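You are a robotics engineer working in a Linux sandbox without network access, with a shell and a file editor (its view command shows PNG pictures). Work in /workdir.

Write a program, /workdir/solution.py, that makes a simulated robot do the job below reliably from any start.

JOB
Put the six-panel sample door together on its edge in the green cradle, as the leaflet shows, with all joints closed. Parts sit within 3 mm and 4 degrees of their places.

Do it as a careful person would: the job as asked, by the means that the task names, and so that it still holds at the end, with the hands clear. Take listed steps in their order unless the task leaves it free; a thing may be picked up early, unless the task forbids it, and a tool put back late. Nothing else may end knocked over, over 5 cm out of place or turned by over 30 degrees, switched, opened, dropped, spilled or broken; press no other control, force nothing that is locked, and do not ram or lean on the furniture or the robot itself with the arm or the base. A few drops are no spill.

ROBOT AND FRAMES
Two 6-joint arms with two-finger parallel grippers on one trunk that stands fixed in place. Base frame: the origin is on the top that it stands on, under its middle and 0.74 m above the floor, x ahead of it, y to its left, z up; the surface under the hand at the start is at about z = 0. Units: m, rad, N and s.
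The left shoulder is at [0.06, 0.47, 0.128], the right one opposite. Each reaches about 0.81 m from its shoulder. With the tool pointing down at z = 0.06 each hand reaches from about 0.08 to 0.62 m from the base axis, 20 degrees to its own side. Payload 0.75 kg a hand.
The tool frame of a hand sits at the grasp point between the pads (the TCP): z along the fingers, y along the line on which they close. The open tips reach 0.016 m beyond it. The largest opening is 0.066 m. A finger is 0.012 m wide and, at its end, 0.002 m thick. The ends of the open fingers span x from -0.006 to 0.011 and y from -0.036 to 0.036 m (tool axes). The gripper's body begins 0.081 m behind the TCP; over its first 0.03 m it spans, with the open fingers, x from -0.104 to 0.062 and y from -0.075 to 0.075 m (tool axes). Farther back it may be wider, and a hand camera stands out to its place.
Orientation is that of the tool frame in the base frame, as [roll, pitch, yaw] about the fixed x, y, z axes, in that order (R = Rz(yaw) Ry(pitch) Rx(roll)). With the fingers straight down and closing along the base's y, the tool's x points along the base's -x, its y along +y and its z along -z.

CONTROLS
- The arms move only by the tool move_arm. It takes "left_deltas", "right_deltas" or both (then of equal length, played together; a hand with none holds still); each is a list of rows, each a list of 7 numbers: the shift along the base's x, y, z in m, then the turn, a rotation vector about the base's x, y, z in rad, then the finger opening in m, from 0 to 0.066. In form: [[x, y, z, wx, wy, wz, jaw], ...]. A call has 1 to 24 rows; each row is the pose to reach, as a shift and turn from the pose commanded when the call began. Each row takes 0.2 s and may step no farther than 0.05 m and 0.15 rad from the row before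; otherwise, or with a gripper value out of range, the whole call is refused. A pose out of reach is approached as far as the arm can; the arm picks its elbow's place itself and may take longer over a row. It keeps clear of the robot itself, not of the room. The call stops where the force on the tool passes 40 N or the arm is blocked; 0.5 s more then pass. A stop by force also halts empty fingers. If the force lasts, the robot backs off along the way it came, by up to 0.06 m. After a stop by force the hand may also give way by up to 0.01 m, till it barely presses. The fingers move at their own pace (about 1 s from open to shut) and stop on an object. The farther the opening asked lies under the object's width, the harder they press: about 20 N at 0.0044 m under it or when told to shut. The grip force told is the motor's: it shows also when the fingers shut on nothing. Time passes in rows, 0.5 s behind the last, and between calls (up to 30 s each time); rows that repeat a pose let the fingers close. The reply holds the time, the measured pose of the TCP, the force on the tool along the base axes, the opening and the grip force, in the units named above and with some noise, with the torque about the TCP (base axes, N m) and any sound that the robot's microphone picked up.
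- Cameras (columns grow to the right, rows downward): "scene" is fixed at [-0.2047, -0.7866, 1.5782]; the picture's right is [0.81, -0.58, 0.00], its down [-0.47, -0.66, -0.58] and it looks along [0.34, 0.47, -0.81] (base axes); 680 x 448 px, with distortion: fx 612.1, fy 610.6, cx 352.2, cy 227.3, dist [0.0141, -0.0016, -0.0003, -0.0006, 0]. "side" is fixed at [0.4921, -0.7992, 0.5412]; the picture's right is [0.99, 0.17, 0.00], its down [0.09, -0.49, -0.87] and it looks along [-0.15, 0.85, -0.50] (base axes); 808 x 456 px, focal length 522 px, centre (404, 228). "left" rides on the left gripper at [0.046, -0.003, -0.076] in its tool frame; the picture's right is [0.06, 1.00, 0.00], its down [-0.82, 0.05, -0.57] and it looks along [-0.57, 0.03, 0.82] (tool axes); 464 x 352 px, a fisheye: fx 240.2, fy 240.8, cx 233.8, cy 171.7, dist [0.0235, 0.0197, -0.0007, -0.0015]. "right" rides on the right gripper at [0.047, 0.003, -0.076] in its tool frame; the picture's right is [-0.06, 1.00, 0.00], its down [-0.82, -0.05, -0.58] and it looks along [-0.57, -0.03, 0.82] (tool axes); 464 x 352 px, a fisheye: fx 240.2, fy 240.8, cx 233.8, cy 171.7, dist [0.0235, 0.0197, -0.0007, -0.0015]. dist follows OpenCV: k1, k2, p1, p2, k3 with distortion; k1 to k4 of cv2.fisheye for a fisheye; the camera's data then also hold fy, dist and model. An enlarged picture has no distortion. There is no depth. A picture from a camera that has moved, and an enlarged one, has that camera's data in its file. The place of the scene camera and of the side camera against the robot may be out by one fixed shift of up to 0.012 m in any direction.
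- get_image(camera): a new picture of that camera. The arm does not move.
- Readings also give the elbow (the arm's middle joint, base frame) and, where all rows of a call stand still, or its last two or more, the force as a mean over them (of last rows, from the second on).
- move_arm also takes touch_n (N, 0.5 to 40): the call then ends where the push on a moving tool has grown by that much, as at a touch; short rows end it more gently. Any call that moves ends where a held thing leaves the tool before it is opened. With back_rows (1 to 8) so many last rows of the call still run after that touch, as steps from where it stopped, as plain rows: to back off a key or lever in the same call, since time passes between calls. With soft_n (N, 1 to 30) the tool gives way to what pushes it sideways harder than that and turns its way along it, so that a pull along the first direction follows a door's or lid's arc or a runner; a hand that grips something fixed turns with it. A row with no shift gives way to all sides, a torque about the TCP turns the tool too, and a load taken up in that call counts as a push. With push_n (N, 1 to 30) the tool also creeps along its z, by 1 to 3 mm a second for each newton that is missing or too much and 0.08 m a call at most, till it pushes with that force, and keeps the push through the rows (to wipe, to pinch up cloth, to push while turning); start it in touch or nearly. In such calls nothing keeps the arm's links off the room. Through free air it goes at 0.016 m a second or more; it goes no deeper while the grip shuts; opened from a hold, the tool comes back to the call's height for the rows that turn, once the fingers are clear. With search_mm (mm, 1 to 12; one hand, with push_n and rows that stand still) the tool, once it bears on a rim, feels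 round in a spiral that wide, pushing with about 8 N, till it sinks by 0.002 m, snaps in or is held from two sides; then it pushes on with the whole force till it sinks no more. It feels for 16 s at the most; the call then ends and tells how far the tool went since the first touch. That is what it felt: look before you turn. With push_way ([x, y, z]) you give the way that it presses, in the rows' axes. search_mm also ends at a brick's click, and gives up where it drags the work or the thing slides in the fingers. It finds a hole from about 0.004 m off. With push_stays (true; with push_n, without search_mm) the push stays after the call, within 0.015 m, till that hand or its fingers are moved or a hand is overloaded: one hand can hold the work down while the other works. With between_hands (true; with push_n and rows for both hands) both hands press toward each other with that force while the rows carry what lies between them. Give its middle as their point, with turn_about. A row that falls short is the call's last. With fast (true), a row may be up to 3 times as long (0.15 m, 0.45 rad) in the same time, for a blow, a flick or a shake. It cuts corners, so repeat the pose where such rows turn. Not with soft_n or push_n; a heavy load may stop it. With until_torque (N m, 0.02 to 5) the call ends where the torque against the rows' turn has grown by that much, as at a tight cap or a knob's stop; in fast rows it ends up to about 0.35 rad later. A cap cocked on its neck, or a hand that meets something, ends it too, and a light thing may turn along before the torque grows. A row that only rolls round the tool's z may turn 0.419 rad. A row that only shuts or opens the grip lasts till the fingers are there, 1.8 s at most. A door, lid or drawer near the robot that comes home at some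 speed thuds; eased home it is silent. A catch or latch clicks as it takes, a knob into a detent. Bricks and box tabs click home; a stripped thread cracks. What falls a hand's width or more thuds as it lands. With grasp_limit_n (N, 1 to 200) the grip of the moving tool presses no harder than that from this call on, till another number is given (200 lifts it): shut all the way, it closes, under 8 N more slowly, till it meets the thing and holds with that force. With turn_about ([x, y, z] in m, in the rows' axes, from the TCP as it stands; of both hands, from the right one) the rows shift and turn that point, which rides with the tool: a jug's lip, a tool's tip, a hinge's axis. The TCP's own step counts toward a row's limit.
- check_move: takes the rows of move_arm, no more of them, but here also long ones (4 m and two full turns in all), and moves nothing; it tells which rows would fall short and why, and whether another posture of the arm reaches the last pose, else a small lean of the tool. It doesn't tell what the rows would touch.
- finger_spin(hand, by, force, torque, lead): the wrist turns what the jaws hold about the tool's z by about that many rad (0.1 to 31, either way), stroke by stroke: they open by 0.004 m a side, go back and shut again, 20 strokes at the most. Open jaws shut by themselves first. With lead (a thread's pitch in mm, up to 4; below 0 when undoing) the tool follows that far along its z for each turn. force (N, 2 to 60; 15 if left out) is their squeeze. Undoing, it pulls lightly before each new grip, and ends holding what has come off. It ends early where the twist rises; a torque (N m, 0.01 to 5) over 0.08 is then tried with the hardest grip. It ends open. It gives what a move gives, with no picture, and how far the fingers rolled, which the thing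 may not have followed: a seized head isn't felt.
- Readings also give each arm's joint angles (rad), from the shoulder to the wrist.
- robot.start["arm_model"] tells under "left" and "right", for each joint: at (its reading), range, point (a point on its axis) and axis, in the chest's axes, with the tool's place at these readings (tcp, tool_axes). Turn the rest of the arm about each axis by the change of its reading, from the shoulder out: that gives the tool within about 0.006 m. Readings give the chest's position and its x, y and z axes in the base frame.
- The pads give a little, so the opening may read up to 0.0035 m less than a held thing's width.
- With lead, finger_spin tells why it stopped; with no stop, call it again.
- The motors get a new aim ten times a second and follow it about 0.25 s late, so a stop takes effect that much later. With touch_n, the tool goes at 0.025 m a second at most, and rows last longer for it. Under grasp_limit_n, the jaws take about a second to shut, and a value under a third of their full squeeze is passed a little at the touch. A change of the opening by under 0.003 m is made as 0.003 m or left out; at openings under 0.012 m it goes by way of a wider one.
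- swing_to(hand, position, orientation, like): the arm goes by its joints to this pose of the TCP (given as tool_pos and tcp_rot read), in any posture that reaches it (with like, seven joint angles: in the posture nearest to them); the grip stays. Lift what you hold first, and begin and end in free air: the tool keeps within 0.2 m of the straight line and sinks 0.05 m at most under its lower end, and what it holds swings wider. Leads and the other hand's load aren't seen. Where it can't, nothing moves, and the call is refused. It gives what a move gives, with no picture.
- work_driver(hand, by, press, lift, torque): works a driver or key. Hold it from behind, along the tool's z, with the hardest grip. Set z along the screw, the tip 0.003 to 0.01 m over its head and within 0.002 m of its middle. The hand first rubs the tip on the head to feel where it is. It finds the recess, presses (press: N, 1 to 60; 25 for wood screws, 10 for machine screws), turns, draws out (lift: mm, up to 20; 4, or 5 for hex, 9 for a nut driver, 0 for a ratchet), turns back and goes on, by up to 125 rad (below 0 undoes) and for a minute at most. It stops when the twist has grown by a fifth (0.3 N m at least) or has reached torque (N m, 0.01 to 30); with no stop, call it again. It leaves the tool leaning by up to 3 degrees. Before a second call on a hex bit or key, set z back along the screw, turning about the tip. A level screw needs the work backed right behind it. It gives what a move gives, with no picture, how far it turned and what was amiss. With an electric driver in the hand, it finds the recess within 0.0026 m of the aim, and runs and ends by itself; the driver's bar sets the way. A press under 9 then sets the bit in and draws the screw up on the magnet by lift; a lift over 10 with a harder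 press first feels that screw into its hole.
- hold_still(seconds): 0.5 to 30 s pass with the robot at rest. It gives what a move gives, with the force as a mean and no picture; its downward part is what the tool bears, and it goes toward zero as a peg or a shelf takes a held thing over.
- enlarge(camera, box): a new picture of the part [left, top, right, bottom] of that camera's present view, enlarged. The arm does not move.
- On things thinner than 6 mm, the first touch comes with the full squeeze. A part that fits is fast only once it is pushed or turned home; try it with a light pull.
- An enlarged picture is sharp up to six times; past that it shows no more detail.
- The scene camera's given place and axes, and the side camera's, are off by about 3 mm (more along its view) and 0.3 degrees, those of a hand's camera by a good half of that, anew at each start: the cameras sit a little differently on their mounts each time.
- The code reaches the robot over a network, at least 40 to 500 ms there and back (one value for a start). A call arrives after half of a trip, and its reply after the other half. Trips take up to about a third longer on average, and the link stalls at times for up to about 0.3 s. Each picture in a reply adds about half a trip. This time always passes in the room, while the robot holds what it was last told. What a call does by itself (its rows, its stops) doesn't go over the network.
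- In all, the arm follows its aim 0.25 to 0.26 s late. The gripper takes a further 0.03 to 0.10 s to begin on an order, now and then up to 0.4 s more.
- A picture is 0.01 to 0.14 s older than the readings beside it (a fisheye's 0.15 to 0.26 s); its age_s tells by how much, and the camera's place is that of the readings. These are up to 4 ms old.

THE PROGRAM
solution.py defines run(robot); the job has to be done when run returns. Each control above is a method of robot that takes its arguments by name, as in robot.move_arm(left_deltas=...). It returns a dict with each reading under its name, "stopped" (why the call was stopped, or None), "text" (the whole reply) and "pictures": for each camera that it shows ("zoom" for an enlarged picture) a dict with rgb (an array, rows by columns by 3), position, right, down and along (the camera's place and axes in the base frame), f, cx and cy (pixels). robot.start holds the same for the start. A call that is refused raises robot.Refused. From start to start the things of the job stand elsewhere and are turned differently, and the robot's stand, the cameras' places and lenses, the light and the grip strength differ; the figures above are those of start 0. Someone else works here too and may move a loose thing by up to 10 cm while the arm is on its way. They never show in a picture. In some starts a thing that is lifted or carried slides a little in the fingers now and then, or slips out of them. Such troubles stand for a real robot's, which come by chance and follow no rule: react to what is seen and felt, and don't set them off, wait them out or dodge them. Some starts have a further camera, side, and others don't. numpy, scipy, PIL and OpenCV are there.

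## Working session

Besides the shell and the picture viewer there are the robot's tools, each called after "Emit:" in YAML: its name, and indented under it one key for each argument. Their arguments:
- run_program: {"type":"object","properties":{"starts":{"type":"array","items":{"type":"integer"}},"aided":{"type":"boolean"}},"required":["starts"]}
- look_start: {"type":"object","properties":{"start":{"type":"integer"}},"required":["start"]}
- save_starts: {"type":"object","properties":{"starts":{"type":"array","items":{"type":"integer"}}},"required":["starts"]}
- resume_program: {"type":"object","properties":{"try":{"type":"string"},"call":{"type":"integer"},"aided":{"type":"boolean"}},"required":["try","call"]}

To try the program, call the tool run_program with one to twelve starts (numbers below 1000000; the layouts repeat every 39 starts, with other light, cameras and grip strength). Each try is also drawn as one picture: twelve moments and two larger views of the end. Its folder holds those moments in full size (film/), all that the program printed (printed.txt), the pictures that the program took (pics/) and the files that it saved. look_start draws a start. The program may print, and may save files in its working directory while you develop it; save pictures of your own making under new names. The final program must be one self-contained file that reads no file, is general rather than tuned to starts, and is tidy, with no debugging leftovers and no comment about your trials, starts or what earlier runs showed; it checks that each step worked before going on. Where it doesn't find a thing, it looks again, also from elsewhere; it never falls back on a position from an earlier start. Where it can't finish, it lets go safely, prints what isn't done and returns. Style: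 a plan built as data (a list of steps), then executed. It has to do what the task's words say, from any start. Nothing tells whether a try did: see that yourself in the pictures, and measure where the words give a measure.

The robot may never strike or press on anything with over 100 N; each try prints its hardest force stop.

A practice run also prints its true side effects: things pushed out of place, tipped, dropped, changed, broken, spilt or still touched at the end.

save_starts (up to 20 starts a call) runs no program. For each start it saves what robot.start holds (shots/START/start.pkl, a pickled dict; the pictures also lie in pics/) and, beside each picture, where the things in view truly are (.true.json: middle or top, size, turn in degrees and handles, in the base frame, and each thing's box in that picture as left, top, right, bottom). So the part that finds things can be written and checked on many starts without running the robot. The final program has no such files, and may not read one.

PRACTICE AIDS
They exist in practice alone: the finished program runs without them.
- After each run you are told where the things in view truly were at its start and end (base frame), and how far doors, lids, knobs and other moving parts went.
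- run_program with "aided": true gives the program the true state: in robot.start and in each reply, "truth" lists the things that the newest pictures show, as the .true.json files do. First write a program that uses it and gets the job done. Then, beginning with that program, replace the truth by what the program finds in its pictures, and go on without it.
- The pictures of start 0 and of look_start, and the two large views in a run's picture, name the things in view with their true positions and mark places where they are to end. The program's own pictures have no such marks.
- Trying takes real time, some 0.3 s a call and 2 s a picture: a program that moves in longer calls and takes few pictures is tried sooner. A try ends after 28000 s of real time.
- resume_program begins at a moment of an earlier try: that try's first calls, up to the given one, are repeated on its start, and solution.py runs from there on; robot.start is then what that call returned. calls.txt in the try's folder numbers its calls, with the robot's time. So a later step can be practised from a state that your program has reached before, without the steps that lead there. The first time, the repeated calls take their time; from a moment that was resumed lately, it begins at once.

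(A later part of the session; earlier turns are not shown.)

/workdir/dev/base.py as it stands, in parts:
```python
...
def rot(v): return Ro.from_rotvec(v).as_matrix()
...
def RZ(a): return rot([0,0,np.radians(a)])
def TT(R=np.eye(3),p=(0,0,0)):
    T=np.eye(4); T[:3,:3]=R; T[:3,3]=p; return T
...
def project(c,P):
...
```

View /tmp/m1.png

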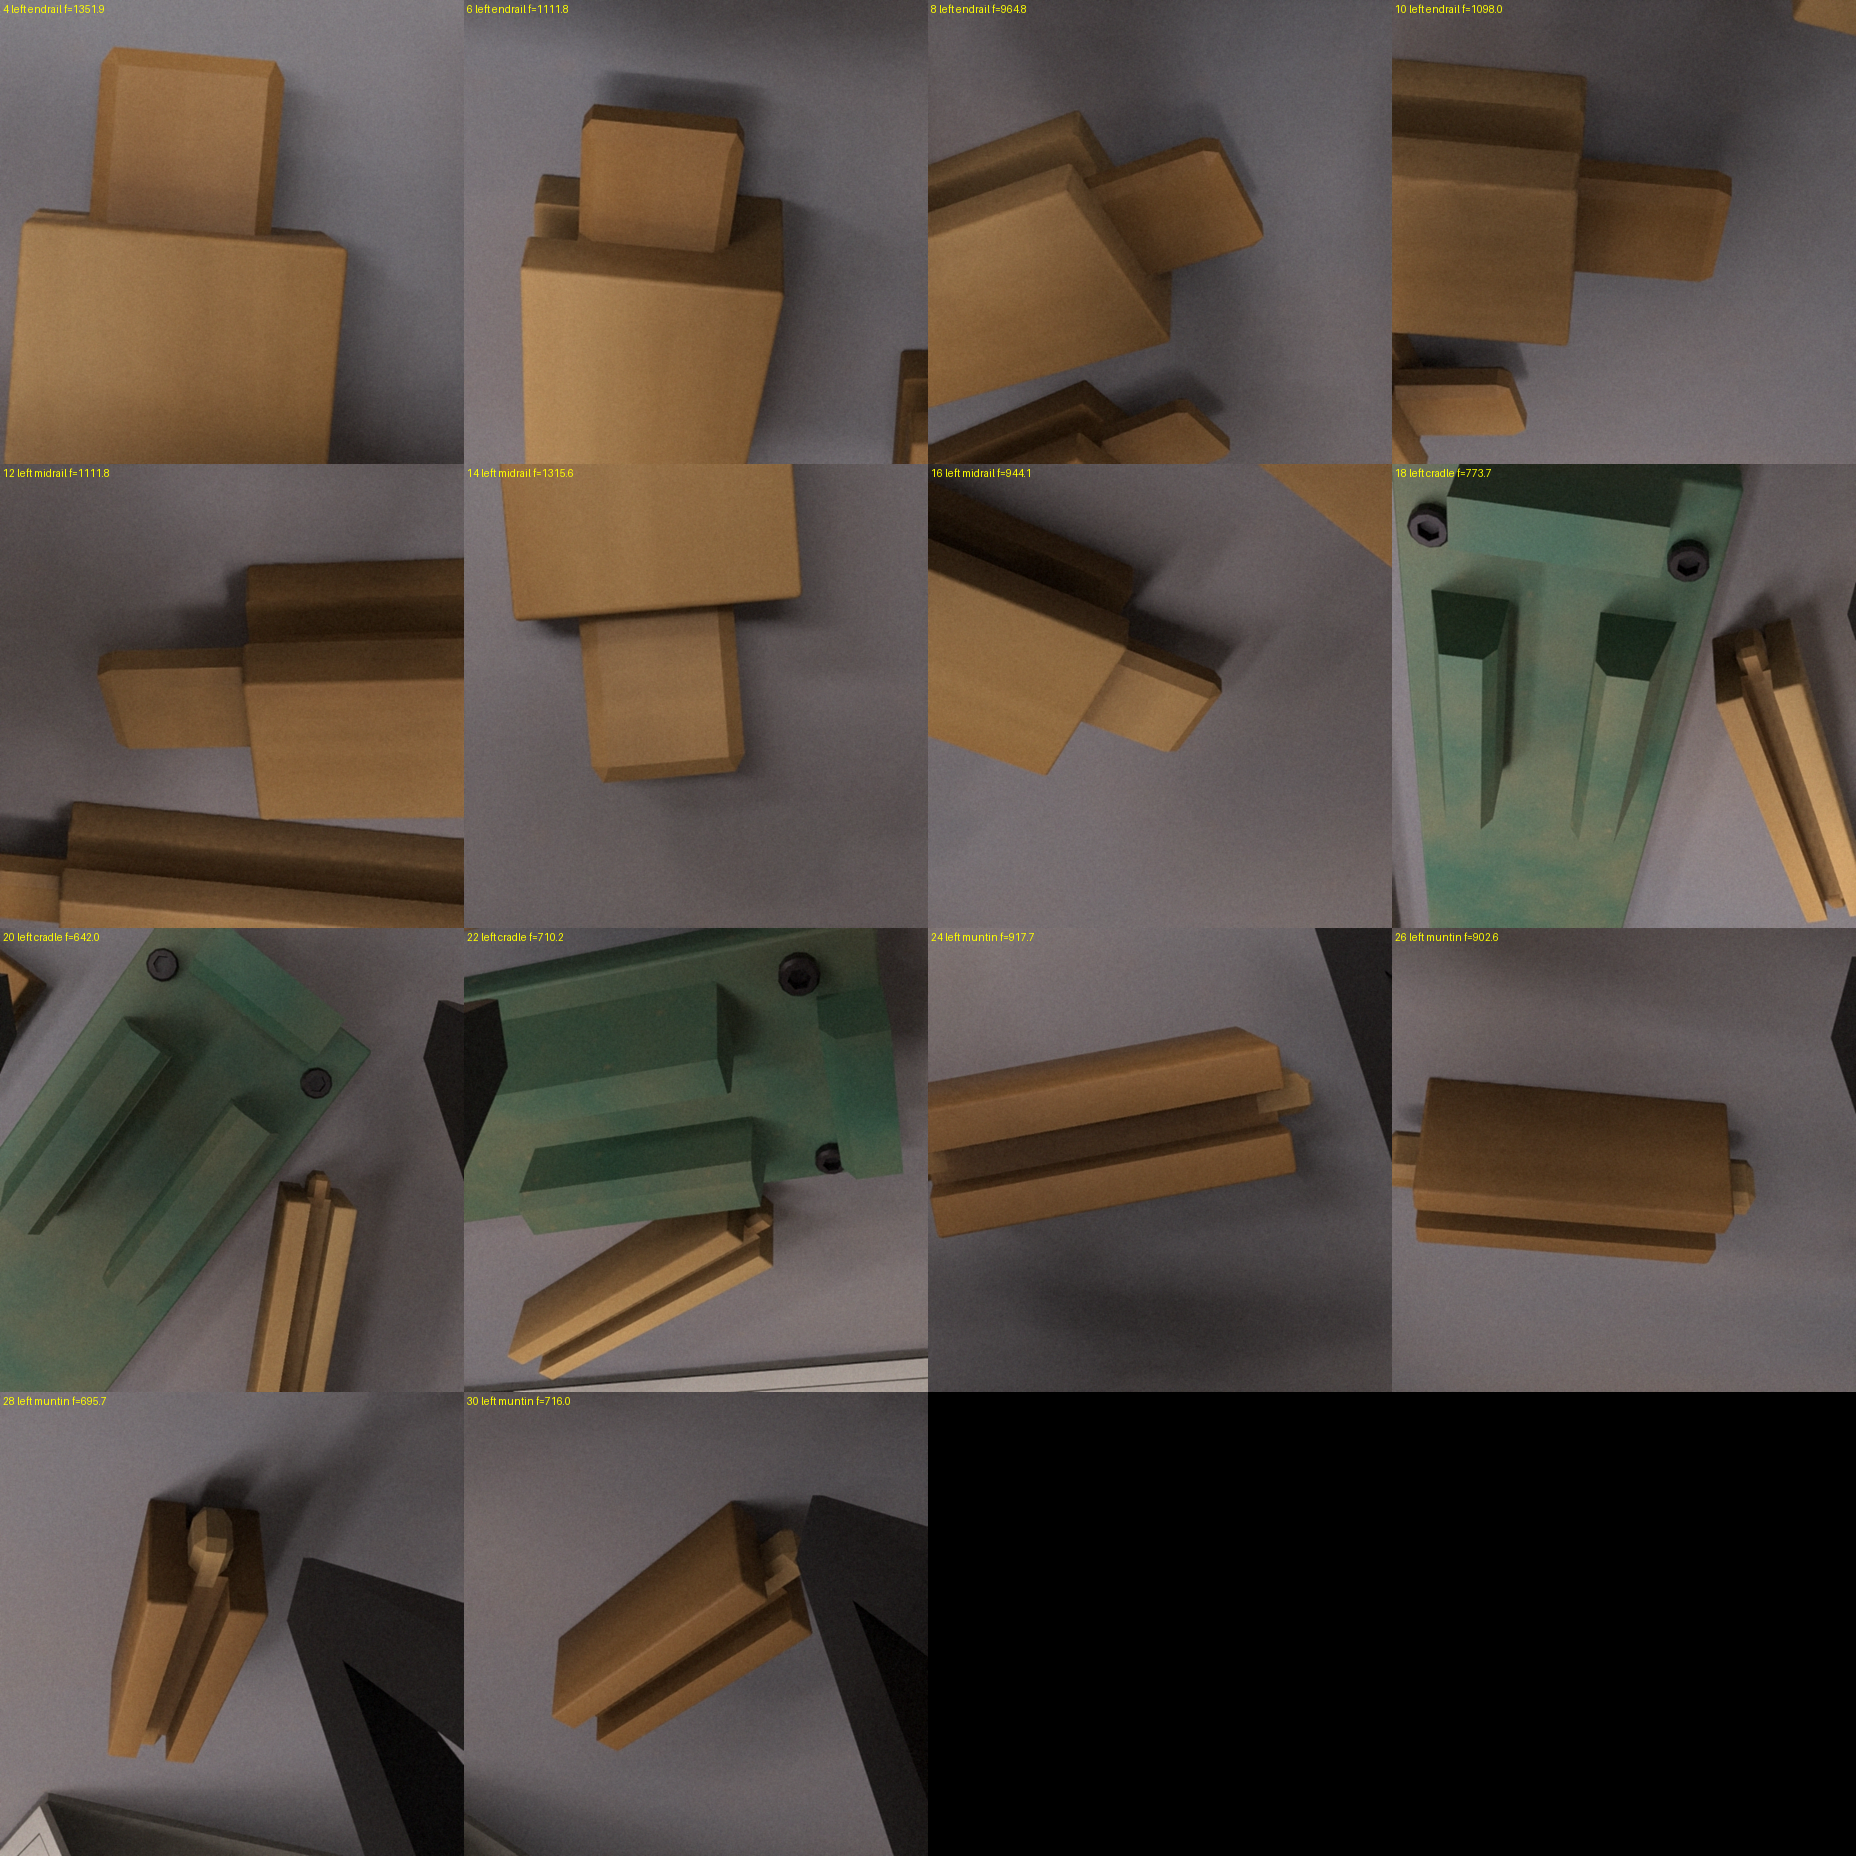

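View /tmp/m.png

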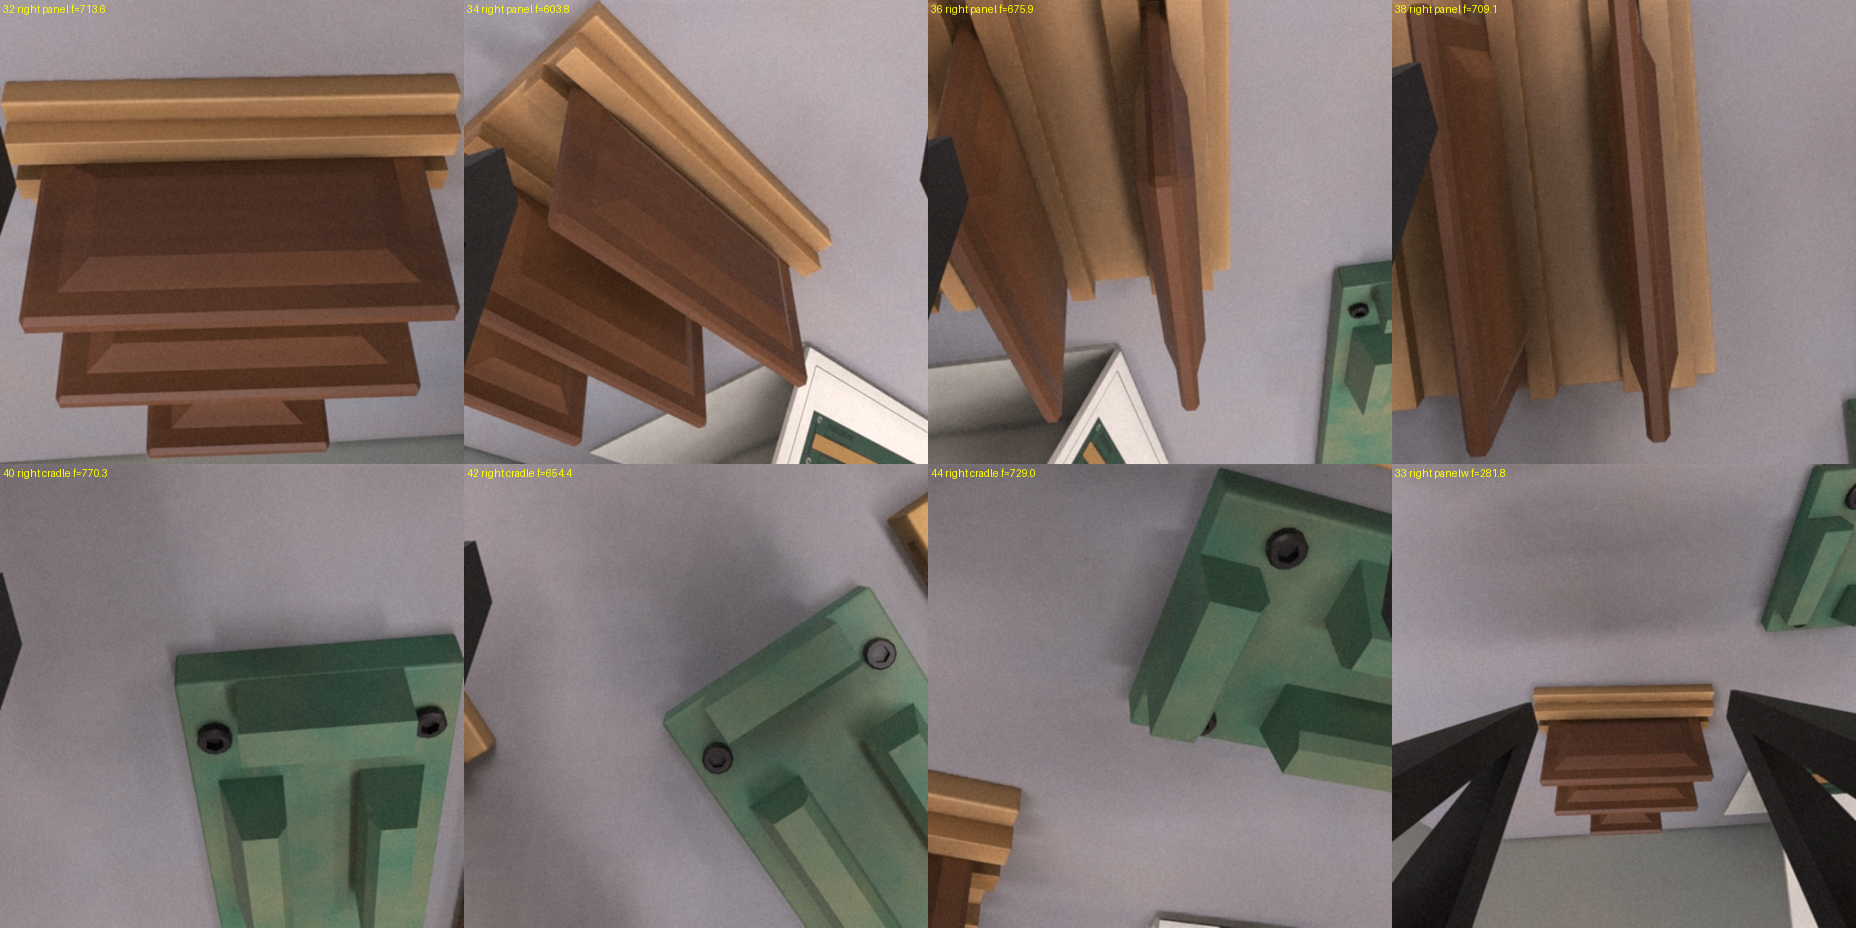

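```bash
cd /workdir; cat > dev/cradle_fit.py <<'EOF'
import sys; sys.path.insert(0,'/workdir/dev')
from base import *
import json
from scipy.optimize import least_squares
D=pickle.load(open('runs/007_start1/data.pkl','rb'))
side={k:np.array(v) for k,v in json.load(open('runs/004_start1/pics/008_zoom.json')).items()}
g=dict(L=.215,W=.034,H=.012,sw=.02,sh=.028,si=.201,st=.205,ci=.0105,co=.027,cti=.014,cto=.022,ch=.034,cv=.028,c0=.13,c1=.18,kx=.195,ky=.025,kz=.016)
N=list(g)
obs40=[('L,W,0',176,657),('L,W,H',175,686),('L,-W,0',456,634),('L,sw,H',237,681),('L,-sw,H',405,667),('L,sw,sh',237,729),('L,-sw,sh',416,718),('kx,ky,kz',214,741),('kx,-ky,kz',431,724),
('c1,co,H',219,780),('c1,ci,H',282,775),('c1,ci,cv',287,817),('c1,cti,ch',278,837),('c1,cto,ch',241,840),('c1,-ci,H',358,770),('c1,-co,H',424,765),('c1,-cto,ch',417,826),('c1,-cti,ch',380,829),('c1,-ci,cv',362,810)]
obs18=[('-L,-sw,sh',1447,497),('-L,sw,sh',1669,528),('-L,W,H',1742,490),('-kx,-ky,kz',1428,525),('-kx,ky,kz',1688,561),('-c1,-co,H',1432,590),('-c1,-ci,H',1509,600),('-c1,-ci,cv',1499,645),('-c1,-cti,ch',1484,659),('-c1,-cto,ch',1438,654),('-c0,-cti,ch',1481,828),('-c0,-ci,cv',1493,818),('-c1,ci,H',1601,612),('-c1,co,H',1676,622),('-c1,cto,ch',1650,681),('-c1,cti,ch',1606,675),('-c1,ci,cv',1596,659),('-c0,cti,ch',1578,840)]
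obs22=[('-kx,-ky,kz',799,974),('-c1,-co,H',716,984),('-c1,-cto,ch',717,1057),('-c1,-cti,ch',727,1092),('-c1,ci,H',753,1117),('-c0,ci,H',535,1148),('-c0,ci,cv',519,1192),('-c1,ci,cv',752,1160),('-c0,cto,ch',535,1234),('-c1,cto,ch',759,1207),('-kx,ky,kz',830,1161),('-si,-sw,H',817,996),('-L,-sw,sh',890,1030),('-L,sw,sh',903,1173),('-st,sw,sh',858,1178),('-L,-sw,H',882,988)]
obsS=[('L,W,0',650,369),('L,W,H',650,346),('L,-sw,sh',529,325),('L,sw,sh',622,315),('L,sw,H',622,350),('L,-sw,H',530,366),('c0,cti,ch',514,225),('c0,cto,ch',533,223),('c0,ci,cv',507,235),('c1,cti,ch',571,277),('c1,cto,ch',590,275),('c0,-cto,ch',443,236),('c0,-cti,ch',463,234),('c1,-cto,ch',495,287),('c1,-cti,ch',513,285),('-L,-W,H',213,73),('-L,-sw,sh',236,41),('-L,sw,sh',298,37),('-c0,-cto,ch',270,87),('-c0,-cti,ch',285,86),('-c0,-co,H',267,117),('-c0,-ci,H',293,115),('-c0,cti,ch',338,80),('-c0,cto,ch',352,78),('-c0,co,H',361,109),('-c0,ci,H',332,111)]
V=[(D['pics'][40],obs40,(0,464),.05),(D['pics'][18],obs18,(1392,464),.05),(D['pics'][22],obs22,(464,928),.05),(side,obsS,(0,0),.004)]
def res(x):
    p=dict(zip(N,x)); T=TT(RZ(x[len(N)+2]),[x[len(N)],x[len(N)+1],0]); out=[]
    for k,(c,obs,o,s) in enumerate(V):
        e=x[len(N)+3+6*k:][:6]; R=rot(e[3:]); c=dict(c,position=c['position']+e[:3],**{a:R@c[a] for a in('right','down','along')})
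        P=np.array([eval(a,{},p) for a,_,_ in obs])@T[:3,:3].T+T[:3,3]
        out+=[(project(c,P)-np.array([(u,v) for _,u,v in obs])+o).ravel(),e/s*[3,3,3,1,1,1]]
    return np.concatenate(out)
r=least_squares(res,np.r_[list(g.values()),.39,0,-90,np.zeros(24)],loss='soft_l1',x_scale='jac')
print({n:round(v*1e3,1) for n,v in zip(N,r.x.tolist())},r.x[len(N):len(N)+3]); print(np.round(r.fun).astype(int))
e=r.x[len(N)+3:].reshape(4,6); print(np.round(e[:,:3]*1e3,1),np.round(np.degrees(e[:,3:]),1))
EOF
python3 dev/cradle_fit.py
```

```text
{'L': 220.7, 'W': 35.5, 'H': 11.1, 'sw': 20.5, 'sh': 28.8, 'si': 206.4, 'st': 210.0, 'ci': 10.7, 'co': 28.4, 'cti': 13.2, 'cto': 22.7, 'ch': 32.1, 'cv': 27.5, 'c0': 123.8, 'c1': 185.1, 'kx': 203.4, 'ky': 27.9, 'kz': 13.3} [ 4.07760738e-01  3.60988764e-02 -9.01408798e+01]
[ 1  0  0 -1 -1  1 -1  0 -2  1  0  2  1  0 -1 -2 -1 -1  0  0  1  0  0  5
  0 -1  0 -1  2  0  0  0  1  0  1  0  6  6  0  1  0  0  0  0  0  0  0 -1
  1  0  0  2  1  1  0  0  0  0 -1  1 -1  0  0 -1  0  0  0 -2 -1  0 -1  0
  0 -1  0  0  0  0  1  0  0  1  0  0  0  1  0  0  1 -2  0  0  0  2  0  0
  0  1  0 -1 -1 -1 -1  0  1  0  2  0  0  1  0  0 -1  0  0  1 -1 -2  0  1
  0  0  0  1  0  0  1  0  6  1  0 -2 -2  1  3 -1 -2  2 -2  2  0  2 -1  0
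 -1 -1 -2  0 -3  0  0  0  2 -1  0  0 -1  2 -1  1  9 -4  9 -4  3  1  5  0
 -1 -3  0 -2  0 -1  1  0  0  0 -1  0  0  0]
[[ 4.5 12.3  0.9]
 [ 3.9 22.7  3.9]
 [ 3.6 19.5  4. ]
 [-0.1 -0.2 -0.8]] [[-1.   0.3 -0.5]
 [-0.3  1.2  3.5]
 [-1.1  0.8  3.9]
 [ 0.   0.  -0. ]]
```

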